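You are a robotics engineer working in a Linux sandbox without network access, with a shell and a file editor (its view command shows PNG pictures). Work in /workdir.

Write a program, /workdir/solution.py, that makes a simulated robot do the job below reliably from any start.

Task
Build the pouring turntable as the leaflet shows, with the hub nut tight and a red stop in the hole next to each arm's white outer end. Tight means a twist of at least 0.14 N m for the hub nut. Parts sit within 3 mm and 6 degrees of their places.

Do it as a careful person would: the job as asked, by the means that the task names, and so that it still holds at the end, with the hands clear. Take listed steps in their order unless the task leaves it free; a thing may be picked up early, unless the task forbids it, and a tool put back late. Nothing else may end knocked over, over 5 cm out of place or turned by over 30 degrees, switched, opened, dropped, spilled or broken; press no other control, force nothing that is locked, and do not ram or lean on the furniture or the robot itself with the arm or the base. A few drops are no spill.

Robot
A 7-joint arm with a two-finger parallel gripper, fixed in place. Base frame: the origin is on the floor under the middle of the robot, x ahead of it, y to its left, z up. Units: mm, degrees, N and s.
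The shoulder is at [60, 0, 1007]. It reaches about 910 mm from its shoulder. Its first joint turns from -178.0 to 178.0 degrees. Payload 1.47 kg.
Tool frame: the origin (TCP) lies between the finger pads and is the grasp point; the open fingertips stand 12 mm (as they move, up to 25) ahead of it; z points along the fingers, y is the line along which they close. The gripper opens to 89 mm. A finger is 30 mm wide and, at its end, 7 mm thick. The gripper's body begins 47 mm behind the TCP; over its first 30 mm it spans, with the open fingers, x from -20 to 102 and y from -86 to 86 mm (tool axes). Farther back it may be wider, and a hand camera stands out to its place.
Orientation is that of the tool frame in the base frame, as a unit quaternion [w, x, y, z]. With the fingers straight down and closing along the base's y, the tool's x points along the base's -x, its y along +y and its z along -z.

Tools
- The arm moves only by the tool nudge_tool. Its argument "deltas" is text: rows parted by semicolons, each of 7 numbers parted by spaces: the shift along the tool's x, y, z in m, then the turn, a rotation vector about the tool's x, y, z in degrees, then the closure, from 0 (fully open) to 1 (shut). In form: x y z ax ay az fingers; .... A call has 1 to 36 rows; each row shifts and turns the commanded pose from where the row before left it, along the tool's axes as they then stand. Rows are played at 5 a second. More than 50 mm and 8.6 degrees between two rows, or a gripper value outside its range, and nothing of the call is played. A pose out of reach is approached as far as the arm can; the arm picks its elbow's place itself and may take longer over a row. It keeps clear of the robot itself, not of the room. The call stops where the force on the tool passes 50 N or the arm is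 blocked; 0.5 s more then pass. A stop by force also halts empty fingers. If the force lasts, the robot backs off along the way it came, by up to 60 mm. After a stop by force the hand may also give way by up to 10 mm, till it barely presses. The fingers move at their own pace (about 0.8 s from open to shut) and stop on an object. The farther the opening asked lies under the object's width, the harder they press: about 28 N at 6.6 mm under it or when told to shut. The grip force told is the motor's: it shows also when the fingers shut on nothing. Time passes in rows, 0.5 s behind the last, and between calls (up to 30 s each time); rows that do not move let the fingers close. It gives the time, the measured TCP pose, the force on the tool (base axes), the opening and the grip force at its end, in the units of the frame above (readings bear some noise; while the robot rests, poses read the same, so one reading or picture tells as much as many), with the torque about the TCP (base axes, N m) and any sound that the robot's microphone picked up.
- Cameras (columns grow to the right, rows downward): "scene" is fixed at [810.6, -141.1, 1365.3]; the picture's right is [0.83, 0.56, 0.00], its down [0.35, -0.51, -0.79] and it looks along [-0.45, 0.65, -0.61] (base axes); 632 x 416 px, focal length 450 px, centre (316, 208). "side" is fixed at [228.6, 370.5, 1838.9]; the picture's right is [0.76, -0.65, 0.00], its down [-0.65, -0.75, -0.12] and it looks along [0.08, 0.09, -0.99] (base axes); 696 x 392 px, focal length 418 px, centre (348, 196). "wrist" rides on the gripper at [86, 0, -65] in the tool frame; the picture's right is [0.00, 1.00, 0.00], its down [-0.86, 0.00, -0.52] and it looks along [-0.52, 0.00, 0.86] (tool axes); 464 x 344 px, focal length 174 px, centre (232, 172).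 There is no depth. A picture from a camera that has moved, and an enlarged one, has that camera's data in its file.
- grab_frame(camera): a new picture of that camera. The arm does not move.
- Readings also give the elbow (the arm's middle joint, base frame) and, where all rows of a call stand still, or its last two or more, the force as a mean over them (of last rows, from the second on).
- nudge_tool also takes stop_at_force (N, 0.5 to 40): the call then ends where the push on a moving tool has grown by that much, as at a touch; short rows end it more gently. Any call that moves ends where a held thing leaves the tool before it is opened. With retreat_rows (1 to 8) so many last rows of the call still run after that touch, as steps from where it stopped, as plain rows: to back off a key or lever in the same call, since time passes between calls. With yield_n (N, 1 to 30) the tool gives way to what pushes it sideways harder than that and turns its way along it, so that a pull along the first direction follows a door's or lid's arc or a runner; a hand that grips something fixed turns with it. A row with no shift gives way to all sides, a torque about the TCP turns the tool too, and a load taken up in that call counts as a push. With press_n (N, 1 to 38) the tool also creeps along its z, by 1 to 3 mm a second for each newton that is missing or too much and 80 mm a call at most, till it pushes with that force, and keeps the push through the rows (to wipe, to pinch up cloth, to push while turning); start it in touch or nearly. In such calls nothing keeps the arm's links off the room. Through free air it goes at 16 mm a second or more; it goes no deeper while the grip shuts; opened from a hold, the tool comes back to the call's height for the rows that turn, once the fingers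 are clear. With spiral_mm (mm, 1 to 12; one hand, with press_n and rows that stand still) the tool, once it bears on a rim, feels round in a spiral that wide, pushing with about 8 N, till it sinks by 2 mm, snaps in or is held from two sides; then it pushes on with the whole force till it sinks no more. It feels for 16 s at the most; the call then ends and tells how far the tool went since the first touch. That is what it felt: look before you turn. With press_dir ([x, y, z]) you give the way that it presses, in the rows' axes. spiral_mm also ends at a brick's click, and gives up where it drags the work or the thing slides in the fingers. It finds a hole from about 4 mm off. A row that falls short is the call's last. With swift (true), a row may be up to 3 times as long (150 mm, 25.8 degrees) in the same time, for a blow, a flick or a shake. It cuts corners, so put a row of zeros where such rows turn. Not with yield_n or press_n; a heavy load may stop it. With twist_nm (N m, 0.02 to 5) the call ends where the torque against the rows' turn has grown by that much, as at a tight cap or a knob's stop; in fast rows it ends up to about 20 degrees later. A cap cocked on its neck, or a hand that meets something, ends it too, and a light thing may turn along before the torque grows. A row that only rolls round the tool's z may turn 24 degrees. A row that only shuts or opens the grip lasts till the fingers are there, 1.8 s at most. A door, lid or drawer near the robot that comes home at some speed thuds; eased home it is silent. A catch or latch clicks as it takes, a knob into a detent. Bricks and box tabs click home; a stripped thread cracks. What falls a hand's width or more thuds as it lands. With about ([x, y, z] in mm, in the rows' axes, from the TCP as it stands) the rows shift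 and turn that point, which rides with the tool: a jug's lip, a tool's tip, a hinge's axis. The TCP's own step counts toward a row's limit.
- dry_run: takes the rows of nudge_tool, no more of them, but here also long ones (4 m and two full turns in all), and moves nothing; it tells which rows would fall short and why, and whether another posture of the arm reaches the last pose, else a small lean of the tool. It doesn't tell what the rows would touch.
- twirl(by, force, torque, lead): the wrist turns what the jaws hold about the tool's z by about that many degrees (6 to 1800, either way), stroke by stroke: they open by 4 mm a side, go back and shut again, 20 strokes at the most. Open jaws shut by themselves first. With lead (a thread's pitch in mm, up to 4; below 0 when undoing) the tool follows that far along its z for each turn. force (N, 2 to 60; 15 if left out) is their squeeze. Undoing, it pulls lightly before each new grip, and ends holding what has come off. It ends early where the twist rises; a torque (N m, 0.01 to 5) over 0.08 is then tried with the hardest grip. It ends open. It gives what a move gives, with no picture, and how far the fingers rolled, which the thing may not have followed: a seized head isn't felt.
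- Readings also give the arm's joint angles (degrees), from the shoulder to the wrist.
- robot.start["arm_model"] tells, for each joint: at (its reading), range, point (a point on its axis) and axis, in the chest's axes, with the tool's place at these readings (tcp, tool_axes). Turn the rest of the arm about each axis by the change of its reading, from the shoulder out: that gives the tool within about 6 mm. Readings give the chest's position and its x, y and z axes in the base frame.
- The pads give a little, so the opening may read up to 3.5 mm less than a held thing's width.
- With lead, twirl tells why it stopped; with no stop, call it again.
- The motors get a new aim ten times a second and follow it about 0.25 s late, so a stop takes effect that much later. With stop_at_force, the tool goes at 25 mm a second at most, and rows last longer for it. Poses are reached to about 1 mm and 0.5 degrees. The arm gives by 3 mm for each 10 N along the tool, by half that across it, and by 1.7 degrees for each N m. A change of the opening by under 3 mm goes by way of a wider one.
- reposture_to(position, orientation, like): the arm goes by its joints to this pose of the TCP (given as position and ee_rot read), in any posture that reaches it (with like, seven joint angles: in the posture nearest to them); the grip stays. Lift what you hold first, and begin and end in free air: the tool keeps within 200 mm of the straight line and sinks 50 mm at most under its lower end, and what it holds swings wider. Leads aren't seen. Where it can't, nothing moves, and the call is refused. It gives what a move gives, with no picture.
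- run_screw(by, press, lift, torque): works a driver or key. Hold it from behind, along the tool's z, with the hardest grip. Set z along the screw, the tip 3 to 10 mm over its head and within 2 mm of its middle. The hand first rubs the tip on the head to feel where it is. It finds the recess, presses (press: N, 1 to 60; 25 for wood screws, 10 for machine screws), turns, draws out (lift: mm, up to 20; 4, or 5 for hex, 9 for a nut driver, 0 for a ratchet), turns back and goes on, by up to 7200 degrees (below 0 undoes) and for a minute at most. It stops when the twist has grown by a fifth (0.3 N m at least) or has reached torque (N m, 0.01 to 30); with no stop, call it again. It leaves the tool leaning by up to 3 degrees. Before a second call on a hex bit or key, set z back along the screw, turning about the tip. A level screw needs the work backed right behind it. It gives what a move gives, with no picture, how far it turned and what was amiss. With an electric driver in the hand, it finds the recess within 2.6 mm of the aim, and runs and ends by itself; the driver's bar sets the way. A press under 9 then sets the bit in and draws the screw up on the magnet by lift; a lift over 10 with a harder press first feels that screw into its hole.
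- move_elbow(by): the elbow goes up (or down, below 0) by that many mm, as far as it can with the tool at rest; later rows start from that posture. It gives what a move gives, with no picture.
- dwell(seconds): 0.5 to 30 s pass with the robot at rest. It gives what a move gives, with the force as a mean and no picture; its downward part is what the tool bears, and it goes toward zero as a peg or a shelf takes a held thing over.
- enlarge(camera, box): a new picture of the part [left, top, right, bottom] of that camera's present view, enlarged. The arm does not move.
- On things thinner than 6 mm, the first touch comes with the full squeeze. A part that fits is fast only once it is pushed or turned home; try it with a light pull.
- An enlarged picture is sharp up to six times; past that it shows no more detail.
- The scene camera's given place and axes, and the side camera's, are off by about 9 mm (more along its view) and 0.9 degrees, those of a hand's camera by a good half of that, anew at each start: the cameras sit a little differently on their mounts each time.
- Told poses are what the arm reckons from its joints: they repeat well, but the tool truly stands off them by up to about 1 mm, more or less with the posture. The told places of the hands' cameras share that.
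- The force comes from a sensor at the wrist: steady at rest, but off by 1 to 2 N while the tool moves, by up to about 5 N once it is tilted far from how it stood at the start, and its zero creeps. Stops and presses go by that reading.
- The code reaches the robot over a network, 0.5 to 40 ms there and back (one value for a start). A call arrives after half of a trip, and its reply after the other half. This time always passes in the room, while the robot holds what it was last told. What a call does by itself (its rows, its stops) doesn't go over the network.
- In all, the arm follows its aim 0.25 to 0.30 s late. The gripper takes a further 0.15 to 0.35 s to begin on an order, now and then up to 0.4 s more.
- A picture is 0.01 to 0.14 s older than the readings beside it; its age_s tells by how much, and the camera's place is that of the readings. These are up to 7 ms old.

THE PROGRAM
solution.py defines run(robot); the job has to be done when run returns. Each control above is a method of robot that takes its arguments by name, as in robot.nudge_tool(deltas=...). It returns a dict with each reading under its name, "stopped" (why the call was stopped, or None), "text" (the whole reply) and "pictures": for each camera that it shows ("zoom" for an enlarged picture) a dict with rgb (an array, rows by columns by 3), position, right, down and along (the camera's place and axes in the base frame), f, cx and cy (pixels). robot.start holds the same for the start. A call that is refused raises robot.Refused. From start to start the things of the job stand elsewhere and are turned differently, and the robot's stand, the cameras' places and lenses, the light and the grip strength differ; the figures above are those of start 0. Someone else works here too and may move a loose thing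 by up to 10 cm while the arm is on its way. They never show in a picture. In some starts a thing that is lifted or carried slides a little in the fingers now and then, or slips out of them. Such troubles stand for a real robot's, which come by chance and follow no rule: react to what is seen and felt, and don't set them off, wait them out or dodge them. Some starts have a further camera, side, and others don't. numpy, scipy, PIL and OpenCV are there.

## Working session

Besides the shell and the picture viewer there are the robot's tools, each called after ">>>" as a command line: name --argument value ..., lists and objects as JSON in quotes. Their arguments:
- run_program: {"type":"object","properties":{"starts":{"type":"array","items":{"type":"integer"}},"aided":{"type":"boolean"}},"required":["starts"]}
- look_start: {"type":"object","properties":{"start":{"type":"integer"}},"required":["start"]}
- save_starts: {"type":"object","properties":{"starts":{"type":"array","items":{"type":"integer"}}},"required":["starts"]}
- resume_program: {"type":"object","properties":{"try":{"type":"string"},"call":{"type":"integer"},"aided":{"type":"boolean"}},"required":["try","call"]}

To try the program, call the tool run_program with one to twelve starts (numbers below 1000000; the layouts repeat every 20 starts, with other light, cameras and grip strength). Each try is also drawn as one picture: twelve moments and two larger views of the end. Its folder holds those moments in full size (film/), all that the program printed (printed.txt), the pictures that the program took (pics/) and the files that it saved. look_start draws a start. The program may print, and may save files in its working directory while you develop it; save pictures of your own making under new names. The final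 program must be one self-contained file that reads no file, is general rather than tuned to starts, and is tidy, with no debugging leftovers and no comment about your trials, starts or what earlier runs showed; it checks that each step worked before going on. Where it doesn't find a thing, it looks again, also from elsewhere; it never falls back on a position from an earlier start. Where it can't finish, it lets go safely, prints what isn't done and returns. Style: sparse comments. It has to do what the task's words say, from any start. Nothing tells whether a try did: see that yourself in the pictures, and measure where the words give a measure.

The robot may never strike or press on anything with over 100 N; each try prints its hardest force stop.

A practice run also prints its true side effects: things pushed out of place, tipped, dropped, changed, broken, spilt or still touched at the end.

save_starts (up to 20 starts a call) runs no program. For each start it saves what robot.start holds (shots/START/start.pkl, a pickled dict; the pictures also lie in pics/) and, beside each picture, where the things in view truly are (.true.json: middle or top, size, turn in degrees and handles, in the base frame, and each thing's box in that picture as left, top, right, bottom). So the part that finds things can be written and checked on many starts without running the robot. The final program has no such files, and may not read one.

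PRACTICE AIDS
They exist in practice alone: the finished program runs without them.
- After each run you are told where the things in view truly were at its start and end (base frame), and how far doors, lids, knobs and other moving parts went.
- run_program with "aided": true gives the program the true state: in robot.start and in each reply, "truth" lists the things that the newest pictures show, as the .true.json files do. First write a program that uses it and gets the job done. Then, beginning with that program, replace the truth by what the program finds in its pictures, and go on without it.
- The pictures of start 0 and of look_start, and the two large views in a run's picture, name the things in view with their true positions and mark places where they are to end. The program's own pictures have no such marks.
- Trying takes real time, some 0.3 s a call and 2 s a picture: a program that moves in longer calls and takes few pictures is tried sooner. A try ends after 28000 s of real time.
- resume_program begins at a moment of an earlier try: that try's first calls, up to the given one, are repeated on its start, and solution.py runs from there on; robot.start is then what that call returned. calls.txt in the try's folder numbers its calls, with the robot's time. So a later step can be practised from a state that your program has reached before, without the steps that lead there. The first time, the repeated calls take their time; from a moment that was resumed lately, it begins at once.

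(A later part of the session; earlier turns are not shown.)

```bash
cd /workdir/dev; cat p6_job.py
```

```text
# ---------------------------------------------------------------- the job

TRAVEL = 130.0
TIGHT, PITCH, THREAD_TURN = 0.25, 1.25, 1500


def look_pose(target, yaw, tilt, distance):
    """The tool's pose that puts the target in the middle of the picture."""
    R = tool_turn(yaw, tilt)
    return pulled_in(Pose(target - distance * R @ CAMERA.axis - R @ CAMERA.p, R))


def over(point, yaw, height):
    """The tool's pose that puts the camera so high over a point."""
    R = tool_turn(yaw, np.interp(norm((point - SHOULDER)[:2]), (400, 650, 830), (8, 20, 38)))
    return pulled_in(Pose(point + height * Z - R @ CAMERA.p, R))


class Job:
    def __init__(self, robot):
        self.robot, self.arm = robot, Arm(robot)
        self.camera = Camera(robot, self.arm)
        self.bench, self.height = None, 900.0
        self.held, self.grasp = None, None
        self.unsure, self.tried = False, []

    def go(self, tool):
        stopped = self.arm.travel(tool, self.height)
        if stopped:
            raise Trouble("a move was cut short: %s" % stopped)

    # ------------------------------------------------------------ looking

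    def find_bench(self):
        scene, arm, camera = self.robot.start["pictures"]["scene"], self.arm, self.camera
        ahead = bearing(scene["position"] + scene["along"] * (750 - scene["position"][2]) / scene["along"][2])
        for yaw in wrap(ahead + np.array([0, -45, -90, -20, 45, 90])).clip(-150, 150):
            self.go(Pose((SHOULDER + 470 * level(yaw)) * [1, 1, 0] + 1100 * Z, tool_turn(yaw, 31)))
            first = camera.take()
            for base in find_base(first, 760):
                camera.mount, views, fingers = Pose([0, 0, 0]), [camera.take(base, 110)], []
                if calibrate(camera, views, [], base)[1] < 0.7:
                    continue
                for turn, tilt in ((95, 0), (0, 22), (-95, 0)):
                    self.go(look_pose(base, bearing(base) + turn, tilt, 240 + tilt))
                    views.append(camera.take(base, 105))
                    fingers.append(camera.take(arm.tool(5 * Z), 45))
                base, share = calibrate(camera, views, fingers, base)
                note("calibrated", base, share, camera.mount.p)
                if share > 0.7:
                    self.bench = Bench(find_board(first, base))
                    self.height = self.bench.board.p[2] + TRAVEL
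                    return
                break
        raise Trouble("the base was not found")

    def survey(self):
        board = self.bench.board
        self.arm.set_opening(MAX_OPENING)
        R = board.R @ tool_turn(90, 20)
        self.go(pulled_in(Pose(board(np.array([0, -70, 450])) - R @ CAMERA.p, R)))
        self.bench.scan([self.camera.take(board(np.array([u, v, 0])), 140) for u in (-350, 0, 350) for v in (50, -130)])
        note("survey", self.bench)

    def inspect(self, point, half=100.0):
        """Renews what is known round a point, from two sides."""
        point = np.array([*point[:2], self.bench.board.p[2]])
        self.arm.set_opening(MAX_OPENING)
        yaw, views = bearing(point), []
        side = level(yaw + 90) * np.copysign(110, wrap(bearing(self.bench.plate.p) - yaw))
        for shift in (side, 0 * side):
            self.go(over(point + shift, yaw, 245))
            views.append(self.camera.take(point + 10 * Z, half + 15))
        self.bench.scan(views[1:], views[:1], point, half)
        note("inspect", self.bench, point)

    def tries(self, part):
        return sum(norm(part.middle - place) < 12 for place in self.tried)

    def search(self, kind):
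        """The loose parts of a kind; if none looks promising, the bench is looked over, at last from near by."""
        def lacking():
            return all(self.tries(part) > 2 for part in bench.known(kind))

        bench = self.bench
        if lacking():
            self.survey()
        if kind is STOP and not bench.known(kind):
            self.turn_platter(45)
        for u, v in ((0, -130), (0, 60), (230, -150), (430, -150), (430, 60), (220, 60),
                     (-220, 60), (-430, 60), (-430, -150), (-230, -150)):
            if lacking():
                self.inspect(bench.board(np.array([u, v, 0])), 125)
        if not bench.known(kind):
            raise Trouble("no loose %s was found" % kind.name)
        return bench.known(kind)

    def track(self, root, views, reach=0, front=()):
        """The pictured pose of the cage or the platter, which may have turned by up to reach."""
        arms = [seat.offset for seat in self.bench.fitted if seat.kind is BEAM]
        kind = Deck(arms) if root.kind is PLATTER else CAGE
        guess = best_turn(kind, root.pose, views, np.arange(-reach, reach + 1))
        pose, share = fit(kind, guess, views, (1.5, 1.5, 0.3, 0.02, 0.02, 3), front=front)
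        note("track", kind.name, share, pose.p - root.pose.p, rotvec(pose.R @ root.pose.R.T)[2], _err(root.kind, pose, True), views[0])
        if share < 0.35:
            raise Trouble("the %s is not where it was" % kind.name)
        self.bench.follow(root, pose)
        return pose

    def find_again(self):
        """Finds the turntable, in case it has been shifted."""
        bench = self.bench
        top = bench.platter if bench.platter.filled else bench.base
        self.arm.set_opening(MAX_OPENING)
        self.go(over(top.pose.p, bearing(top.pose.p), 300))
        view = self.camera.take(top.pose.p, 210)
        guesses = (top.pose + [x, y, 0] for x, y in product(range(-105, 106, 15), repeat=2))
        pose, share = max((fit(top.kind, guess, [view], (10, 10, 0.1, 0.02, 0.02, 0.02), spans=(10, 5, 2))
                           for guess in guesses), key=lambda f: f[1])
        note("AGAIN", share, pose.p - top.pose.p, view)
        if share > 0.3 and norm(pose.p - top.pose.p) > 3:
            bench.base.offset += (pose.p - top.pose.p) * [1, 1, 0]

    # ------------------------------------------------------------ taking a part

    def choose(self, seats):
        """A part and a seat that it can be brought to; the farthest seats go first."""
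        parts = sorted(self.search(seats[0].kind), key=lambda part: self.tries(part) - part.share)
        seats = sorted(seats, key=lambda seat: -norm((seat.pose.p - SHOULDER)[:2]))
        best = (np.inf, parts[0], seats[0])
        for seat in seats:
            for part in parts:
                if best[0] > 1.2 and self.tries(part) == self.tries(parts[0]):
                    best = min(best, (plan_grasp(self.bench, part, seat.goal)[0], part, seat), key=lambda b: b[0])
            if best[0] < np.inf:
                break
        return best[1:]

    def look_at(self, part):
        """The part, freshly measured from near by."""
        self.tried.append(part.middle)
        self.inspect(part.middle, max(100, part.kind.radius + 40))
        near = [p for p in self.bench.known(part.kind) if norm((p.middle - part.middle)[:2]) < 25]
        if not near:
            raise Trouble("the %s is no longer there" % part.kind.name)
        return min(near, key=lambda p: norm(p.middle - part.middle))

    def take(self, part, goal, axial=False):
        """Grips a part so that it can be brought to goal, and lifts it; False if there is no such grasp."""
        arm, kind = self.arm, part.kind
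        cost, grasp, opening = plan_grasp(self.bench, part, goal, axial)
        if grasp is None:
            return False
        note("plan", kind.name, cost, opening, grasp.inv(kind.grip), between(grasp.axis, -Z), posture(part.pose @ grasp))
        arm.set_opening(opening)
        self.go(part.pose @ grasp @ Pose(-BACK * Z))
        view = self.camera.take(part.middle, kind.radius + 14)
        slack = np.array(kind.slack) * [0.4, 0.4, 0.05, 0.1, 0.1, 0.5]
        pose, share = fit(kind, part.pose, [view], slack, front=self.bench.overhead(part.middle))
        note("pregrasp", kind.name, share, pose.p - part.pose.p, rotvec(pose.R @ part.pose.R.T), view)
        if unseen(self.bench, part, part.pose @ grasp):
            pose = part.pose
        elif share < 0.42 or norm(pose(kind.middle) - part.middle) > 5:
            raise Trouble("the %s has moved" % kind.name)
        tool = view.command(pose @ grasp)
        arm.move(tool @ Pose(-0.75 * BACK * Z))
        arm.move(tool, step=4, stop_at_force=5)
        if not alike(arm.tool, tool, 3, 3):
            arm.move(tool @ Pose(-BACK * Z))
            raise Trouble("the fingers met something by the %s" % kind.name)
        arm.grip(0)
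        note("gripped", arm.opening, arm.force)
        self.bench.loose.remove(part)
        if kind is BALL:
            grasp = turned_about(kind.middle, tool_turn(0) @ grasp.R.T) @ grasp
        self.held, self.grasp = part, grasp
        if not self.holds():
            self.let_go()
            raise Trouble("the grip missed the %s" % kind.name)
        if arm.move(arm.tool + 25 * Z, step=8, rest=0):
            raise Trouble("the %s did not come up" % kind.name)
        return True

    def holds(self):
        return self.held is not None and -5 < self.arm.opening - self.held.kind.width < 2.5

    def let_go(self):
        self.arm.grip(self.held.kind.width + RELEASE)
        self.held = None
        self.arm.move(self.arm.tool + BACK * Z, step=10, rest=2)

    def park(self):
        """Sets the held part down, if need be where it lay."""
        part, bench = self.held, self.bench
        goals = (best_seating(bench, part.kind, self.grasp, pose) for pose in bench.parkings(part))
        tool = next(filter(None, goals), part.pose) @ self.grasp
        note("PARK", tool.p, between(tool.axis, -Z), between((tool @ self.grasp.inv).axis, Z))
        self.go(tool + 25 * Z)
        self.arm.move(tool + 8 * Z, step=8)
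        self.arm.move(tool + -8 * Z, step=1.5, rest=0, stop_at_force=2.5)
        note("  down", self.arm.tool.p - tool.p, self.arm.force)
        bench.loose.append(Part(part.kind, self.arm.tool @ self.grasp.inv))
        self.let_go()

    # ------------------------------------------------------------ fitting it

    def in_hand(self):
        """Renews the grasp from a picture of the held part, and gives that picture."""
        kind, grasp = self.held.kind, self.grasp
        view = self.camera.take((self.arm.tool @ grasp.inv)(kind.middle), kind.radius + 14)
        slack = (4, 0.4, 4, 1, 8, 1) if kind is not BALL else (4, 0.4, 4, 0.01, 0.01, 0.01)
        pose, share = max((fit(kind, view.tool @ grasp.inv, [view], slack, view.tool.R, spans)
                           for spans in ((2, 1, 0.5, 0.3), (8, 5, 3, 2, 1, 0.5, 0.3))), key=lambda f: f[1])
        note("inhand", kind.name, share, (view.tool.inv @ pose)(kind.middle) - grasp.inv(kind.middle), rotvec(view.tool.R.T @ pose.R @ grasp.R), view)
        if share < 0.8 * kind.least_share or not self.holds():
            raise Trouble("the %s has slipped in the fingers" % kind.name)
        shift = pose(kind.middle) - (view.tool @ grasp.inv)(kind.middle)
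        if kind.round and norm(shift) < 2.5:
            # One picture tells the distance of a small part less well than the grip does.
            sight = unit(pose(kind.middle) - view.pose.p)
            pose += -dot(shift, sight) * sight
        self.grasp = pose.inv @ view.tool
        return view

    def line_up(self, seat):
        """Holds the part over its seat; gives the tool's pose that seats it."""
        arm, kind = self.arm, seat.kind
        for _ in range(4):
            goal = best_seating(self.bench, kind, self.grasp, seat.goal)
            if goal is None:
                break
            hover = goal @ self.grasp + (kind.entry + 14) * Z
            if alike(hover, arm.tool, 20, 12):
                arm.move(hover, step=8, rest=2)
            else:
                self.go(hover)
            goal, view = seat.parent.pose.inv @ goal, self.in_hand()
            parent = self.find_parent(seat, [Part(kind, view.tool @ self.grasp.inv)])
            tool = view.command(parent @ goal @ self.grasp)
            if kind is NUT and (between(tool.axis, -Z) > 3 or norm(self.grasp.p[:2]) > 2.5):
                break
            if alike(tool + (arm.tool.p - tool.p) * Z, arm.tool, 4, 3):
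                return tool
        raise Trouble("the %s cannot be seated as it is held" % kind.name)

    def find_parent(self, seat, front):
        """The pose of the part that bears a seat, from a new picture; the platter hides the base."""
        kind, near = seat.parent.kind, seat.parent.pose
        if seat.kind is PLATTER:
            return near
        view = self.camera.take(seat.pose.p, 45 if kind is BEAM else 110)
        if kind in (CAGE, PLATTER):
            return self.track(seat.root, [view], 0, front)
        pose, share = fit(kind, near, [view], (1.5, 1.5, 0.3, 0.02, 0.02, 3), front=front * (kind is BEAM))
        note("  parent", kind.name, share, pose.p - near.p, rotvec(pose.R @ near.R.T)[2], view)
        if share < 0.35:
            raise Trouble("the %s is not where it was" % kind.name)
        return pose

    def lower(self, kind, tool):
        """Feels the part down into its seat, and tells whether it got there."""
        arm = self.arm
        arm.move(tool + (kind.entry + 4) * Z, step=8, rest=1)
        stopped = arm.move(tool + -kind.sink * Z, step=2.5, rest=0, stop_at_force=kind.touch)
        note("lower", arm.tool.p - tool.p, arm.force, (stopped or "")[:30])
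        if kind is NUT:
            arm.play([], rest=3, press_n=10, press_dir=(-tool.R[2]).tolist(), spiral_mm=3)
            note("spiral", arm.tool.p - tool.p, arm.force)
        off = arm.tool.p - tool.p
        return self.holds() and off[2] < (2 if kind is NUT else 3.5) and norm(off[:2]) < 4.5

    def insert(self, seat):
        for shift in 1.5 * np.array([0 * Z, 0 * Z, Y, -Y, X, -X]):
            if self.lower(seat.kind, self.line_up(seat) + seat.pose.R @ shift):
                break
            note("MISS")
            self.arm.move(self.arm.tool + 12 * Z, step=4)
            if not self.holds():
                raise Trouble("the %s has slipped out" % seat.kind.name)
        else:
            raise Trouble("the %s does not go into its seat" % seat.kind.name)
        if seat is seat.root:
            self.bench.follow(seat, self.arm.tool @ self.grasp.inv)
        if seat.kind is NUT:
            self.tighten()
        self.let_go()
        seat.filled = True
        view = self.camera.take(seat.middle, max(seat.kind.radius + 14, 60))
        if not self.sits(seat, self.track(seat.root, [view], 8), [view]):
            self.audit()

    def tighten(self):
        """Runs the nut down till it is tight; one that binds early or never is taken off again."""
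        rolled = 0
        for _ in range(6):
            reply = self.arm.read(self.robot.twirl(by=1800, force=15, torque=TIGHT, lead=PITCH))
            rolled += reply["fingers rolled"]
            note("twirl", self.arm.tool.p, reply["text"].split("fingers rolled")[-1].replace("\n", " "))
            if "torque" in (reply["stopped"] or ""):
                if rolled > THREAD_TURN:
                    return
                break
        for _ in range(3):
            if not self.holds():
                reply = self.arm.read(self.robot.twirl(by=-1800, force=15, torque=2 * TIGHT, lead=-PITCH))
                note("UNDO", self.arm.tool.p, self.arm.opening, reply["text"].split("fingers rolled")[-1].replace("\n", " "))
        raise Trouble("the hub nut does not run down tight")

    def turn_platter(self, angle):
        """Turns the platter by one of its arms, to uncover what stands beneath them."""
        arm, bench, self.unsure = self.arm, self.bench, True
        self.look_over()
        holds = Pose.stack([seat.pose @ Pose([-18, 0, 5], tool_turn(turn)) @ Pose(-fingertip(30) * Z)
                            for seat in bench.fitted if seat.kind is BEAM for turn in (0, 180)])
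        paths = [turned_about(bench.plate.p, rot(turn * Z)) @ holds for turn in np.linspace(0, angle, 10)]
        k = (pose_cost(paths[0]) + pose_cost(paths[-1])).argmin()
        arm.set_opening(31)
        self.go(holds[k] + BACK * Z)
        arm.move(holds[k], step=4, stop_at_force=5)
        if alike(arm.tool, holds[k], 3, 3):
            arm.play([path[k] for path in paths[1:]], rest=3, stop_at_force=10)
        note("TURNED", arm.tool.p - paths[-1][k].p, arm.force)
        arm.move(arm.tool + BACK * Z, step=10)
        bench.follow(bench.platter, turned_about(bench.plate.p, rot(angle * Z)) @ bench.platter.pose)
        self.audit()
        self.unsure = False

    def settle(self, seat):
        """Presses an arm that has tipped flat again, between its pins."""
        point, yaw = seat.pose(np.array([-24, 0, 14])), heading(seat.pose.R[:, 0])
        tools = Pose.stack([Pose(point, tool_turn(yaw + turn, tilt)) for turn in (0, 180) for tilt in (0, 10, 20)])
        tool = tools[pose_cost(tools).argmin()] @ Pose(-fingertip(0) * Z)
        self.arm.set_opening(0)
        self.go(tool + BACK * Z)
        self.arm.move(tool + -3 * Z, step=2.5, stop_at_force=8)
        note("SETTLE", self.arm.tool.p - tool.p)
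        self.arm.move(tool + BACK * Z)

    # ------------------------------------------------------------ checking the work

    def sits(self, seat, root, views):
        """Whether the pictures, in which the cage or the platter has the pose root, show a part in its seat."""
        kind, near = seat.kind, root @ seat.root.pose.inv @ seat.pose
        if seat is seat.root:
            return True
        if kind is BALL:
            return BALL.in_ring(near.p, views)
        pose, share = fit(kind, near, views, (2, 2, 2, 4, 4, 3))
        off, tilt = pose(kind.middle) - near(kind.middle), between(pose.axis, Z)
        if seat.filled or share > .3: note("  sits", kind.name, share, pose(kind.middle) - near(kind.middle), tilt, views[0])
        return bool(share > kind.least_share and max(norm(off[:2]), abs(off[2])) < 3 and tilt < (7 if kind is STOP else 3.5))

    def look_over(self):
        """The seats of the turntable whose parts are seen from two sides; the platter hides the cage."""
        bench, views = self.bench, []
        root = bench.platter if bench.platter.filled else bench.cage
        self.arm.set_opening(MAX_OPENING)
        for turn in (90, -90):
            self.go(look_pose(root.middle, bearing(root.middle) + turn, -10, 235))
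            views.append(self.camera.take(root.middle, 120 if root is bench.platter else 75))
        pose = self.track(root, views, 44 if root is bench.platter else 29)
        return [seat for seat in bench.seats if (self.sits(seat, pose, views) if seat.root is root else seat.filled)]

    def audit(self):
        """Renews which seats are filled."""
        bench, filled = self.bench, self.look_over()
        tipped = [seat for seat in bench.fitted if seat.kind is BEAM and seat not in filled]
        for seat in tipped:
            self.settle(seat)
        if tipped:
            filled = self.look_over()
        lost = any(seat not in filled for seat in bench.fitted)
        for seat in bench.seats:
            seat.filled = seat in filled
        note("audit", "".join("x" if s.filled else "." for s in bench.seats))
        bench.loose = [p for p in bench.loose if all(norm(p.middle - seat.middle) > 8 for seat in filled)]
        if lost:
            self.inspect(bench.plate.p, 140)

    def recover(self):
        """Frees the hand after a trouble, and looks at what may have changed."""
        if self.holds():
            self.park()
        elif self.held:
            self.held = None
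            self.survey()
        if self.unsure:
            self.unsure = False
            self.find_again()
            if self.bench.cage.filled:
                self.audit()

    def move_aside(self, part):
        """Sets a part down where it can be gripped better; failing that, turns the arms away from it."""
        bench = self.bench
        if any(self.take(part, pose) for pose in bench.parkings(part)):
            return self.park()
        out = bench.platter.pose.inv(part.middle)[:2]
        angle = wrap(heading(out) - 45, 90)
        if norm(out) < 220 and abs(angle) > 8 and any(seat.kind is BEAM for seat in bench.fitted):
            self.turn_platter(angle)
        raise Trouble("there is no grasp on the %s" % part.kind.name)

    def step(self):
        """Fits the next part, or makes ready for that."""
        bench = self.bench
        kind = bench.free[0].kind
        for part in bench.loose if kind is PLATTER else ():
            if self.tries(part) < 2 and bench.hemmed_in(part):
                return self.move_aside(self.look_at(part))
        seats = [seat for seat in bench.free if seat.kind is kind]
        part, seat = self.choose(seats)
        part = self.look_at(part)
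        if kind is NUT and between(part.pose.axis, Z) > 8 or not self.take(part, seat.goal, axial=kind is NUT):
            return self.move_aside(part)
        self.unsure = True
        self.insert(seat)
        if kind not in (CAGE, PLATTER) and all(seat.filled for seat in seats):
            self.audit()
        self.unsure = False

    def build(self):
        """Fills the seats in the leaflet's order, as long as there is progress."""
        self.find_bench()
        self.survey()
        trouble, most, tries = None, 0, 0
        while trouble or self.bench.free:
            if len(self.bench.fitted) > most:
                most, tries = len(self.bench.fitted), 0
            tries += 1
            if tries > 14:
                raise trouble or Trouble("there is no progress")
            try:
                if trouble:
                    self.recover()
                    trouble = None
                else:
                    self.step()
            except (Trouble, self.robot.Refused) as error:
                note("TROUBLE", error)
                trouble = error

    def give_up(self, trouble):
        missing = [seat.kind.name for seat in self.bench.free] if self.bench else ["everything"]
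        print("Not done: %s. Still to be fitted: %s." % (trouble, ", ".join(missing)))
        with suppress(Trouble, self.robot.Refused):
            if self.holds():
                self.park()
            self.arm.move(pulled_in(self.arm.tool + max(0, self.height - self.arm.tool.p[2]) * Z))


def run(robot):
    job = Job(robot)
    try:
        job.build()
    except (Trouble, robot.Refused) as trouble:
        job.give_up(trouble)
```

```bash
cd /workdir/dev; cat p2_view.py p3_fit.py
```

```text
# ---------------------------------------------------------------- pictures

class Camera:
    """The wrist camera, with what has been learnt of its mount and colour cast."""

    def __init__(self, robot, arm):
        self.robot, self.arm = robot, arm
        self.mount, self.gain = Pose([0, 0, 0]), np.ones(3, np.float32)
        first = robot.start["pictures"]["wrist"]
        self.f, self.size = first["f"], np.array(first["rgb"].shape[1::-1], float)

    def take(self, target=None, radius=0.0):
        """A picture; with a target, enlarged to so many mm round it."""
        if target is None:
            return View(self, self.robot.grab_frame(camera="wrist")["pictures"]["wrist"])
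        q = (self.arm.tool @ CAMERA @ self.mount).inv(target)
        q[2] = max(q[2], 1.0)
        half = self.size / 2 * np.clip(2 * self.f * radius * norm(q) / q[2] ** 2 / self.size[1], 1 / 6, 1)
        mid = np.clip(self.size / 2 + self.f * q[:2] / q[2], half, self.size - half)
        box = [int(round(v)) for v in (*(mid - half), *(mid + half))]
        return View(self, self.robot.enlarge(camera="wrist", box=box)["pictures"]["zoom"])


class View:
    def __init__(self, camera, picture):
        self.camera, self.opening, self.reading = camera, camera.arm.opening, camera.arm.tool
        self.rgb = picture["rgb"].astype(np.float32)
        u, _, vt = np.linalg.svd(np.column_stack([picture[k] for k in ("right", "down", "along")]))
        self.told = Pose(picture["position"], u @ vt)
        self.tool = self.told @ CAMERA.inv
        self.f, self.centre = picture["f"], np.array([picture["cx"], picture["cy"]]) - 0.5

    @property
    def pose(self):
        return self.told @ self.camera.mount

    def pixels(self, points):
        q = self.pose.inv(points)
        return self.centre + self.f * q[..., :2] / np.maximum(q[..., 2:], 1.0)

    def at_height(self, points, z):
        """Where the lines of sight through points meet the height z."""
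        eye = self.pose.p
        return eye + (points - eye) * (z - eye[2]) / (points[..., 2:] - eye[2])

    def margin(self, uv):
        return np.minimum(uv, np.array(self.rgb.shape[1::-1]) - 1 - uv).min(-1)

    def sample(self, uv):
        uv = uv.astype(np.float32)
        return cv2.remap(self.rgb, uv[..., 0], uv[..., 1], cv2.INTER_LINEAR,
                         borderMode=cv2.BORDER_REPLICATE) * self.camera.gain

    def command(self, tool):
        """What to ask of the arm so that the tool, as this picture reckons it, comes to a pose."""
        return Pose(self.reading.p + tool.p - self.tool.p, tool.R @ self.tool.R.T @ self.reading.R)

    def shows(self, points, front=()):
        """Which points lie in the picture, and neither behind a finger nor behind a part in front."""
        eye, ends, uv = self.tool.inv(self.pose.p), self.tool.inv(points), self.pixels(points)
        seen = self.margin(uv) > 3
        for part in front:
            hull = cv2.convexHull(self.pixels(part.body).astype(np.float32))[:, 0]
            side = unit(np.roll(hull, -1, 0) - hull)
            seen &= ((uv[:, None] - hull) * side[:, ::-1] * [1, -1]).sum(2).max(1) > 4
        for side in ([1, 1, 1], [1, -1, 1]):
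            for low, high in hand_boxes(self.opening)[:6]:
                t = (np.array([low - [1, 0.3, 1], high + 1])[:, None] - eye * side) / ((ends - eye) * side + 1e-9)
                seen &= t.min(0).max(1) > np.minimum(t.max(0).min(1), 1)
        return seen


def grid(frame, low, high, cell):
    """Points in the xy plane of a frame; x grows along the rows."""
    y, x = np.mgrid[low[1]:high[1]:cell, low[0]:high[0]:cell]
    return frame(np.stack([x, y, 0 * x], -1))


def colours_at(views, points):
    """Colours on a grid, blended from pictures that were taken from one place, and where they are known."""
    colours, weights = 0, 1e-6
    for view in views:
        uv = view.pixels(points)
        weight = view.margin(uv).clip(0, 30)[..., None] * view.f ** 3 / 1e6
        colours, weights = colours + weight * view.sample(uv), weights + weight
    return (colours / weights).astype(np.float32), weights[..., 0] > 0.01


def hue_mask(colours, hue, spread, pale, deep):
    h, s, v = np.moveaxis(cv2.cvtColor(colours, cv2.COLOR_RGB2HSV), -1, 0)
    return (np.clip(2 - abs(wrap(h - hue)) / spread * 1.3, 0, 1) * np.clip(np.minimum(s - pale, deep - s) / 0.08, 0, 1)
            * (v > 18)).astype(np.float32)


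def ring_mean(image, inner, outer, cell):
    n = int(outer / cell)
    r = np.hypot(*np.mgrid[-n:n + 1, -n:n + 1]) * cell
    kernel = ((r >= inner) & (r <= outer)).astype(np.float32)
    return cv2.filter2D(image, -1, kernel / kernel.sum())


def peaks(score, least, apart, most):
    score, found = score.astype(np.float32), []
    while score.max() > least and len(found) < most:
        found.append(np.unravel_index(score.argmax(), score.shape))
        cv2.circle(score, (int(found[-1][1]), int(found[-1][0])), int(apart), -9, -1)
    return found


# ---------------------------------------------------------------- outlines and their fit
# An outline is rows of (point, tangent, tone). The tone is the colour step that is expected from
# the tangent's right to its left; zeros take any edge.

BLUR = 0.3  # pixels by which a whole outline may seem too wide
ANY, BRIGHT = np.zeros(3), unit(np.ones(3))
RED, YELLOW = unit(np.array([2.0, -1, -1])), unit(np.array([1.0, 0.3, -1.3]))


def circle(centre, radius, n, tone=ANY):
    a = np.arange(n) * 2 * np.pi / n
    out = np.column_stack([np.cos(a), np.sin(a), 0 * a])
    return np.hstack([centre + radius * out, np.cross(Z, out), np.tile(tone, (n, 1))])


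def segment(a, b, n, tone=ANY):
    a, b = np.array(a, float), np.array(b, float)
    t = (np.arange(n)[:, None] + 0.5) / n
    return np.hstack([a + t * (b - a), np.tile([*unit(b - a), *tone], (n, 1))])


def moved(outline, pose):
    return np.hstack([pose(outline[:, :3]), outline[:, 3:6] @ pose.R.T, outline[:, 6:]])


def silhouette(profile, eye, tone):
    """The outer contour of a turned body; profile is (radius, z) from bottom to top."""
    radii, heights = np.array(profile, float).T
    corners = np.array([(0, heights[0]), *profile, (0, heights[-1])], float)
    normals = unit(np.diff(corners, axis=0)[:, ::-1] * [1, -1])
    rows = []
    for k, (r, z) in enumerate(profile):
        ring = circle(z * Z, r, int(min(12 + 4 * r, 120)), tone)
        out, sight = np.cross(ring[:, 3:6], Z), eye - ring[:, :3]
        below, above = (((n[0] * out + n[1] * Z) * sight).sum(1) > 0 for n in normals[k:k + 2])
        ring[below, 3:6] *= -1
        rows.append(ring[below != above])
        nr, nz = normals[k + 1]
        cos = (r - nz * (eye[2] - z) / nr) / (np.hypot(*eye[:2]) + 1e-6) if nr > 0.1 else 2
        if abs(cos) < 1:
            for sign in (1, -1):
                out = level(heading(eye) + sign * np.degrees(np.arccos(cos)))
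                a, b = (c[0] * out + c[1] * Z for c in corners[k + 1:k + 3][::sign])
                rows.append(segment(a, b, int(norm(np.cross(b - a, unit(eye - a))) / 1.2) + 1, tone))
    rows = np.vstack(rows)
    if len(profile) < 3:
        return rows
    ray = rows[:, None, :3] + np.arange(-36, 37, 1.5)[:, None] * unit(eye - rows[:, :3])[:, None]
    body = np.interp(ray[..., 2], heights + 1e-3 * np.arange(len(radii)), radii, left=0, right=0)
    return rows[(np.hypot(ray[..., 0], ray[..., 1]) > body - 0.2).all(1)]


def box_edges(low, high, eye, tone):
    """The edges of a box that face the eye; tone is that of its outer contour."""
    ends, rows = np.array([low, high], float), []
    for k in range(3):
        i, j = (k + 1) % 3, (k + 2) % 3
        for m, n in np.ndindex(2, 2):
            a, b = ends.copy()
            a[i], a[j] = b[i], b[j] = ends[m, i], ends[n, j]
            faces = [(eye[i] - a[i]) * (m - 0.5) > 0, (eye[j] - a[j]) * (n - 0.5) > 0]
            if np.cross(b - a, ends.mean(0) - a) @ (eye - a) < 0:
                a, b = b, a
            if any(faces):
                rows.append(segment(a, b, int(norm(b - a) / 3), ANY if all(faces) else tone))
    return np.vstack(rows)


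def edge_steps(view, outline, span):
    """The strength of the edge across each outline point, at offsets of up to span pixels."""
    uv = view.pixels(outline[:, :3])
    along = unit(view.pixels(outline[:, :3] + 0.1 * outline[:, 3:6]) - uv)
    across = along[:, ::-1] * [1, -1]
    offsets = np.arange(-round(span) - 2, round(span) + 2.1, 0.5)
    strip = uv[:, None] + offsets[:, None] * across[:, None]
    colours = sum(view.sample(strip + k * along[:, None]) for k in (-1.5, 0, 1.5)) / 3
    step = 2 * gaussian_filter1d(colours, 1.5, axis=1, order=1)
    tone = outline[:, None, 6:]
    return uv, across, offsets, np.where(tone.any(2), (step * tone).sum(2), np.linalg.norm(step, axis=2))


def edge_score(kind, pose, view):
    outline = moved(kind.outline(pose.inv(view.pose.p))[::2], pose)
    return (edge_steps(view, outline, 2)[3].max(1).clip(0, 8) * view.shows(outline[:, :3])).sum()


def best_turn(kind, pose, views, turns):
    """The pose, turned about its axis so that its outline lies on the strongest edges."""
    poses = (pose @ Pose(0 * Z, rot(turn * Z)) for turn in turns)
    return max(poses, key=lambda pose: sum(edge_score(kind, pose, view) for view in views))


def find_edges(view, outline, span):
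    """For each outline point the nearby edge: its pixel, its normal and a weight."""
    uv, across, offsets, step = edge_steps(view, outline, span)
    peak = (step >= np.roll(step, 1, 1)) & (step >= np.roll(step, -1, 1)) & (abs(offsets) <= span)
    k = np.argmax(peak * np.sqrt(step.clip(0)) * np.exp(-0.5 * (offsets / span) ** 2), 1).clip(1, len(offsets) - 2)
    a, b, c = (step[np.arange(len(k)), k + d] for d in (-1, 0, 1))
    offset = offsets[k] + (0.25 * (a - c) / np.minimum(a - 2 * b + c, -1e-6)).clip(-0.5, 0.5)
    weight = peak[np.arange(len(k)), k] * np.clip((b - 1.2) / 3, 0, 1)
    return uv + offset[:, None] * across, across, weight


def solve(misfit, x, weight, scale, slack):
    """Robust least squares with a Gaussian prior; edge errors count as partly shared."""
    r, stiffness = misfit(x), 1 / np.square(slack)
    J = np.column_stack([(misfit(x + d) - r) / 0.01 for d in 0.01 * np.eye(len(x))])
    step = np.zeros(len(x))
    for _ in range(5):
        w = weight / (1 + ((r + J @ step) / scale) ** 2)
        w *= 300 / max(w.sum(), 30) / max(1.0, scale)
        step = -np.linalg.solve((J.T * w) @ J + np.diag(stiffness), (J.T * w) @ r + stiffness * x)
    return x + step


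def fit(kind, guess, views, slack, axes=np.eye(3), spans=(4, 2.5, 1.5, 0.8, 0.5), front=()):
    """The pose near guess that matches the pictures, and the share of the outline that does.

    slack is how far the guess may be off, along and then about the axes; parts in front hide it."""
    pivot = guess(kind.middle)

    def pose_at(x):
        R = rot(axes @ x[3:6]) @ guess.R
        return Pose(pivot + axes @ x[:3] - R @ kind.middle, R)

    x, share = np.zeros(7), 0.0
    for span in spans:
        pose, found = pose_at(x), []
        for view in views:
            outline = kind.outline(pose.inv(view.pose.p))
            outline = outline[view.shows(pose(outline[:, :3]), front)]
            pixels = max(2.0, span * view.f / max(norm(view.pose.p - pivot), 50))
            if len(outline) > 8:
                found.append((view, outline[:, :3], *find_edges(view, moved(outline, pose), pixels)))
        if not found:
            return guess, 0.0

        def misfit(x):
            at = pose_at(x)
            return np.concatenate([((v.pixels(at(p)) - uv) * n).sum(1) for v, p, uv, n, _ in found]) + x[6]

        weight = np.concatenate([f[-1] for f in found])
        x = solve(misfit, x, weight, pixels / 4, (*slack, BLUR))
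        share = float((weight * (abs(misfit(x)) < max(0.7, pixels / 2.5))).sum() / max(len(weight), 40))
    return pose_at(x), share


def finger_edges(opening):
    w, tip = opening / 2, fingertip(opening)
    lines = [((13.3, w + 2, tip), (13.3, w + 5.5, tip), 8), ((-11, w, tip - 1.5), (11, w, tip - 1.5), 25),
             ((-14.4, w, tip - 28), (-14.4, w, tip - 5), 25), ((15, w + 7.25, tip - 1), (15, w + 7.25, tip - 8), 12)]
    left = [segment(b, a, n, -BRIGHT) for a, b, n in lines]
    return np.vstack(left + [segment(a * (1 - 2 * Y), b * (1 - 2 * Y), n, -BRIGHT) for a, b, n in lines])


def calibrate(camera, base_views, finger_views, base):
    """Finds the camera's true mount, and the base, from views of the base's plate and of the fingers."""
    def place(x):
        camera.mount = Pose(x[3:6], rot(x[6:]))
        return ([circle(base + x[:3], PLATE_RADIUS, 120, BRIGHT)] * len(base_views)
                + [moved(finger_edges(view.opening), view.tool) for view in finger_views])

    x = np.zeros(9)
    for k, span in enumerate((16, 10, 6, 4, 4, 3, 3)):
        views = base_views + finger_views * (k > 3)
        found = [find_edges(view, outline, span) for view, outline in zip(views, place(x))]
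        weight = np.concatenate([f[2] * (view.shows(outline[:, :3]) if view in base_views else 1)
                                 for view, outline, f in zip(views, place(x), found)])

        def misfit(x):
            return np.concatenate([((view.pixels(outline[:, :3]) - uv) * n).sum(1)
                                   for view, outline, (uv, n, _) in zip(views, place(x), found)])

        x = solve(misfit, x, weight, span / 4, [50, 50, 50, 8, 8, 8, 1, 1, 1])
    return base + x[:3], float((weight * (abs(misfit(x)) < 1.5)).sum() / max(weight.sum(), 80 * len(base_views)))
```

```bash
cd /workdir/dev; cat p4_parts.py
```

```text
# ---------------------------------------------------------------- the parts
# A part's origin is the middle of its underside. Heights on the spindle count from the base's plate.

PLATE_RADIUS, PLATE_HEIGHT, SPINDLE_TOP = 84.0, 20.0, 60.0
BOARD_LOW, BOARD_HIGH, BOARD_THICKNESS = np.array([-439.5, -189.7]), np.array([439.5, 149.8]), 11.0
CELL, RELEASE = 1.5, 7.0


def turned(profile, gap=3.5):
    """Points on a turned body whose profile is (radius, z) from bottom to top."""
    corners, rings = np.array([*profile, (0, profile[-1][1])], float), []
    for a, b in zip(corners, corners[1:]):
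        for r, z in np.linspace(a, b, int(norm(b - a) / gap) + 1, endpoint=False):
            rings.append(circle(z * Z, r, int(2 * np.pi * r / gap) + 3)[:, :3])
    return np.vstack(rings)


def block(low, high, gap=3.5, top=True):
    """Points on the sides and the top of a box."""
    axes = [np.linspace(a, b, int((b - a) / gap) + 2) for a, b in zip(low, high)]
    points = np.stack(np.meshgrid(*axes), -1).reshape(-1, 3)
    return points[(points == high)[:, :2 + top].any(1) | (points == low)[:, :2].any(1)]


class Kind:
    """How a part looks, how the pads may lie on its patch (x, z), and how it goes home."""
    turns, least_score, least_share, slack = (0,), 0.5, 0.45, (6, 6, 0.05, 1, 1, 5)
    tilts, shifts, leans, bite = (0, 10, 20, 30, 40), (0, -5, -10), (0,), 2
    rolls = seat_rolls = range(0, 360, 10)
    round, rests, rises, drop, sink, touch = False, (0,), (0,), 0.0, 2.0, 3

    def mask(self, colours):
        return hue_mask(colours, *self.hue)

    def scores(self, colours):
        """How well the part, at each of its turns, matches a view from above."""
        mask, n = self.mask(colours), int(self.radius / CELL) + 6
        y, x = np.mgrid[-n:n + 1, -n:n + 1] * CELL
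        if mask.max() < 0.5:
            return 0 * mask[None]
        scores = []
        for turn in self.turns:
            inside = self.covers(*np.moveaxis(np.stack([x, y, x], -1) @ rot(turn * Z), -1, 0)[:2]).astype(np.uint8)
            near, far = (cv2.dilate(inside, np.ones((3, 3), np.uint8), iterations=k) for k in (2, 4))
            kernel = inside / inside.sum() - 0.7 * (far - near) / (far - near).sum()
            scores.append(cv2.filter2D(mask, -1, kernel))
        return np.array(scores)

    def covers(self, x, y):
        return np.hypot(x, y) < self.radius

    def guesses(self, pose, views):
        return [pose]

    @cached_property
    def grip(self):
        return np.mean(self.patch, 0)[1] * Z

    @cached_property
    def holds(self):
        """Poses of the tool on the part, before any roll, and their costs."""
        patch, tip = np.array([(x, 0, z) for x, z in self.patch]), fingertip(self.width)
        choices = np.array(list(product(self.tilts, self.shifts, (0, 1.5, 3, 4.5, 6, 7.5, 9, 12))))
        tools = Pose.stack([Pose(self.grip, tool_turn(0, tilt)) @ Pose([-shift, 0, depth - tip])
                            for tilt, shift, depth in choices])
        q = tools.inv(patch)
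        cover = (np.minimum(15 - abs(q[..., 0]), tip - q[..., 2]) / self.bite).clip(0, 1).sum(1)
        cover /= cover.max()
        return tools[cover > 0.25], (2.5 * (1 - cover) ** 2 + 0.006 * abs(choices[:, 1]))[cover > 0.25]

    def turned_by(self, rolls):
        return Pose.stack([turned_about(self.grip, rot(roll * Z) @ rot(-lean * Y)) for roll in rolls for lean in self.leans])


class Base(Kind):
    name, middle = "base", 0 * Z
    body = turned([(92, -PLATE_HEIGHT), (92, 0), (6, 0), (6, 50), (4, 50), (4, SPINDLE_TOP)], 4.5)

    def outline(self, eye):
        return circle(0 * Z, PLATE_RADIUS, 120, BRIGHT)


class Cage(Kind):
    name, count, hue, turns = "cage", 1, (186, 25, 0.25, 2), range(0, 60, 5)
    radius, seen_at, middle, width, entry, touch = 82, 8, 11 * Z, 32, 60, 9
    rings = [68 * level(a) for a in range(0, 360, 60)]
    patch = [(0, z) for z in np.arange(6, 16.1, 1)]
    body = np.vstack([turned([(16, 0), (16, 16)])] + [turned([(13.4, 0), (13.4, 11)]) + c for c in rings]
                     + [block((16, -4, 5), (55, 4, 5.5)) @ rot(a * Z) for a in range(0, 360, 60)])

    def covers(self, x, y):
        a = np.radians(wrap(np.degrees(np.arctan2(y, x)), 60))
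        x, y = np.hypot(x, y) * [np.cos(a), np.sin(a)]
        return (np.hypot(x, y) < 16) | ((abs(y) < 4) & (x < 56)) | (abs(np.hypot(x - 68, y) - 11.5) < 3)

    def outline(self, eye):
        rows = [circle(16 * Z, 6.4, 30, -BRIGHT), circle(16 * Z, 16, 40)]
        for c in self.rings:
            rows += [moved(silhouette([(13.4, 0), (13.4, 11)], eye - c, -RED)[::2], Pose(c)), circle(c + 11 * Z, 10.1, 20)]
        return np.vstack(rows)


class Ball(Kind):
    name, count, least_share, round = "ball", 6, 0.4, True
    radius, seen_at, middle, width, entry, drop, sink = 9.5, 9.5, 9.5 * Z, 19, 6, 8.0, 0.0
    tilts, shifts, leans, bite, rises = (0,), (0, -4, 4, -7, 7, -9, 9), range(-24, 25, 8), 7, (0, 3, 6)
    patch = [(0, 9.5)]
    slack = (4, 4, 0.05, 0.01, 0.01, 0.01)
    body = turned([(9.5 * np.sin(a), 9.5 - 9.5 * np.cos(a)) for a in np.linspace(0.1, 3, 9)])

    def scores(self, colours):
        """A ball is grey, with a glint that outshines it all round."""
        sharp, soft = (cv2.GaussianBlur(np.log(colours.mean(2) + 15), (0, 0), blur) for blur in (0.7, 1.1))
        rim = np.max([np.roll(soft, np.round(3 * level(a)[:2]).astype(int), (0, 1)) for a in range(0, 360, 30)], 0)
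        tinted = ring_mean(hue_mask(colours, 0, 999, 0.2, 2), 0, 7, CELL)
        return (0.12 + 2 * (sharp - rim) - tinted)[None]

    def guesses(self, pose, views):
        return [pose] + [pose + 4 * level(a) for a in range(0, 360, 60)]

    def outline(self, eye):
        sight = eye - self.middle
        sine = self.radius / norm(sight)
        rim = circle(self.radius * sine * Z, self.radius * np.sqrt(1 - sine ** 2), 48)
        return moved(rim, Pose(self.middle, swing(Z, unit(sight))))

    def in_ring(self, centre, views):
        """A ball in one of the cage's rings hides the far side of that ring."""
        rim = np.vstack([circle(centre + z * Z, r, 72)[:, :3] for r, z in ((12.4, 11), (11.6, 11), (10.8, 11), (10.1, 9.5))])
        ball, teal = centre + self.middle - rim, []
        for view in views:
            sight = unit(view.pose.p - rim)
            behind = rim[(norm(np.cross(sight, ball)) < 8.6) & (dot(sight, ball) > 0) & view.shows(rim)]
            if len(behind):
                teal += list(CAGE.mask(view.sample(view.pixels(behind)[None]))[0])
        if not teal or 0.2 < np.mean(teal) < 0.8: note("  ring", len(teal), float(np.mean(teal or [9])))
        return len(teal) > 3 and bool(np.mean(teal) < 0.45)


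class Platter(Kind):
    name, count, hue = "platter", 1, (39, 9, 0.18, 0.6)
    radius, seen_at, middle, width, entry, touch = 95, 6, 8 * Z, 32, 41, 9
    seat_rolls = range(0, 360, 90)
    pins = [r * level(a) for a in range(0, 360, 90) for r in (44, 74)]
    patch = [(0, z) for z in np.arange(10, 30.1, 2)]
    body = np.vstack([turned([(95, 0), (95, 8)], 6), turned([(16, 8), (16, 30)])]
                     + [turned([(3, 8), (3, 19)]) + c for c in pins])

    def outline(self, eye):
        pins = [moved(silhouette([(3, 8), (3, 17.5)], eye - c, -unit(YELLOW + BRIGHT)), Pose(c)) for c in self.pins]
        return np.vstack([silhouette([(95, 0), (95, 8)], eye, YELLOW), circle(30 * Z, 6.35, 30, -BRIGHT),
                          circle(30 * Z, 16, 40), *pins])

    def guesses(self, pose, views):
        pose = fit(self, pose, views, (6, 6, 0.05, 0.1, 0.1, 0.01), spans=(6, 3, 1.5))[0]
        turns = np.arange(0, 90, 1.0)
        posts = np.array([[rot(turn * Z) @ (c + z * Z) for c in self.pins for z in (10, 14, 18)] for turn in turns])
        wood = sum(self.mask(view.sample(view.pixels(pose(posts)))).mean(1) for view in views)
        dark = sum(np.log(view.sample(view.pixels(pose(posts))) + 10).mean((1, 2)) for view in views)
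        return [pose @ Pose([0, 0, 0], rot(turns[gaussian_filter1d(wood + dark, 1, mode="wrap").argmin()] * Z))]


class Nut(Kind):
    name, count, hue, round, least_score = "hub nut", 1, (42, 14, 0.42, 2), True, 0.35
    tilts, shifts, drop, rests = range(-120, 121, 10), (0, -5, 5, -10, 10), 6.5, (0, 90)
    radius, seen_at, middle, width, entry = 14.5, 15, 11.3 * Z, 30, 4
    profile = [(9, 0), (9, 5.3), (14.5, 5.3), (14.5, 17.3)]
    patch = [(0, z) for z in np.arange(5.3, 17.4, 1)]
    slack = (6, 6, 5, 15, 15, 15)
    body = turned([(9, 0), (9, 5), (15, 5.3), (15, 17.3)])

    def mask(self, colours):
        glare = hue_mask(colours, 56, 12, 0.2, 2) * (colours[..., 1] > 215)
        return np.maximum(super().mask(colours), glare)

    def outline(self, eye):
        rows = [silhouette(self.profile, eye, YELLOW)]
        for radius, z in (self.profile[-1], self.profile[0]):
            if (eye[2] - z) * np.sign(z - 1) > 0.15 * norm(eye):
                rows += [circle(z * Z, radius, 50), circle(z * Z, 4.2, 40)]
        return np.vstack(rows)

    def guesses(self, pose, views):
        middle = views[0].at_height(pose(self.seen_at * Z), pose.p[2] + 14)
        turns = [rot(yaw * Z) @ rot(tilt * Y) for tilt in (35, 65, 90) for yaw in range(0, 360, 45)] + [rot(180 * Y)]
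        return [pose] + [Pose(middle - R @ self.middle, R) for R in turns]


class Beam(Kind):
    """One of the turntable's arms; x points to its white end."""
    name, count, hue, turns = "arm", 4, (21, 9, 0.24, 0.66), range(0, 180, 6)
    rolls, seat_rolls = (0, 180), (0,)
    tilts, shifts = (0, 8, 16, 24, 32, -8, -16), (0, -10, 10, -25, 25, -45, 45)
    radius, seen_at, middle, width, entry, sink, touch = 54, 10, 7 * Z, 24, 11, 1.0, 4
    holes = [(-39, 3.3), (-9, 3.3), (17, 4.3), (40, 4.3)]
    patch = [(x, z) for x in np.arange(-50, 51, 4) for z in (1, 4, 7, 10, 13)]
    grip = np.array([-18.0, 0, 7])
    slack = (6, 6, 4, 3, 5, 5)
    body = block((-52, -12, 0), (52, 12, 14))

    def covers(self, x, y):
        return (abs(x) < 49) & (abs(y) < 12)

    def outline(self, eye):
        edges = box_edges((-52, -12, 0), (52, 12, 14), eye, ANY)
        return np.vstack([edges, segment((46.5, 12, 14), (46.5, -12, 14), 16, BRIGHT)]
                         + [circle(np.array([x, 0, 14]), r, 20, -BRIGHT) for x, r in self.holes])

    def guesses(self, pose, views):
        return [pose @ Pose([3, 0, 0]), pose @ Pose([-3, 0, 0], rot(180 * Z))]


class Stop(Kind):
    name, count, hue, round = "stop", 4, (1, 11, 0.45, 2), True
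    tilts, shifts, rests = range(-120, 121, 10), (0, -5, 5, -10, 10), (90, 0)
    radius, seen_at, middle, width, entry, drop, sink = 8, 18, 23 * Z, 16, 10, 2.0, 0.0
    profile = [(2.5, 0), (4, 2.5), (4, 12), (8, 12), (8, 32.5), (6.5, 34)]
    patch = [(0, z) for z in np.arange(12, 32.1, 2)]
    slack = (4, 4, 4, 12, 12, 12)
    body = turned(profile, 2.5)

    def outline(self, eye):
        top = circle(34 * Z, 6.5, 20)
        return np.vstack([silhouette(self.profile, eye, RED), top[:20 * int(eye[2] > 60)]])

    def guesses(self, pose, views):
        """The best matches of a standing, a leaning and a lying stop."""
        pin, head = turned([(2, 1), (2, 10)], 2.5), turned([(6.5, 13), (6.5, 33)], 4.5)
        best = []
        for tilt, height in ((0, 23.5), (50, 18), (90, 8)):
            middle = views[0].at_height(pose(self.seen_at * Z), pose.p[2] + height)
            turns = [rot(yaw * Z) @ rot(tilt * Y) for yaw in range(0, 360 if tilt else 1, 15)]
            poses = [Pose(middle - R @ self.middle, R) for R in turns]
            red = sum(self.mask(view.sample(view.pixels(np.array([p(points) for p in poses])))).mean(1)
                      for view in views for points in (pin, head, head))
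            best += [poses[k] for k in np.argsort(-red)[:2]]
        return best


class Holder(Kind):
    name, count, hue, turns, least_score = "holder", 4, (37, 9, 0.18, 0.55), range(0, 90, 15), 0.65
    radius, seen_at, middle = 19, 12, 7 * Z
    slack = (6, 6, 0.5, 0.1, 0.1, 5)
    body = block((-13, -13, 0), (13, 13, 14))

    def covers(self, x, y):
        return (np.maximum(abs(x), abs(y)) < 13) & (np.hypot(x, y) > 8)

    def outline(self, eye):
        return box_edges((-13, -13, 0), (13, 13, 14), eye, YELLOW)


CAGE, BALL, PLATTER, NUT, BEAM, STOP, HOLDER = KINDS = Cage(), Ball(), Platter(), Nut(), Beam(), Stop(), Holder()


class Part:
    def __init__(self, kind, pose, share=1.0):
        if kind.round:
            pose = Pose(pose.p, swing(Z, pose.axis) @ rot(heading(pose.axis) * Z))
        self.kind, self.pose, self.share = kind, pose, share

    @property
    def middle(self):
        return self.pose(self.kind.middle)

    @property
    def body(self):
        return self.pose(self.kind.body)


class Seat(Part):
    """Where a part belongs on its parent; the root is the cage or the platter that it turns with."""

    def __init__(self, kind, parent, offset):
        self.kind, self.parent, self.offset, self.filled = kind, parent, offset, False
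        self.root = parent.root if parent and parent.parent else self

    @property
    def pose(self):
        return self.parent.pose @ self.offset if self.parent else self.offset

    @property
    def goal(self):
        """Where the part is let go."""
        return self.pose + self.kind.drop * Z


class Deck(Platter):
    """The platter with the arms that are on it."""

    def __init__(self, arms):
        self.arms = arms

    def outline(self, eye):
        rows = super().outline(eye)
        for arm in self.arms:
            rows = rows[~BEAM.covers(*arm.inv(rows[:, :3]).T[:2]) & (norm(rows[:, :2]) > 20)]
        return np.vstack([rows] + [moved(BEAM.outline(arm.inv(eye)), arm) for arm in self.arms])


class Board(Kind):
    """The board under the base; its frame has the origin below the spindle and y towards the leaflet."""
    middle = 0 * Z

    def outline(self, eye):
        edges = box_edges((*BOARD_LOW, -BOARD_THICKNESS), (*BOARD_HIGH, 0), eye, -BRIGHT)
        return edges[edges[:, 6:].any(1)][::2]


BOARD, BASE = Board(), Base()
```

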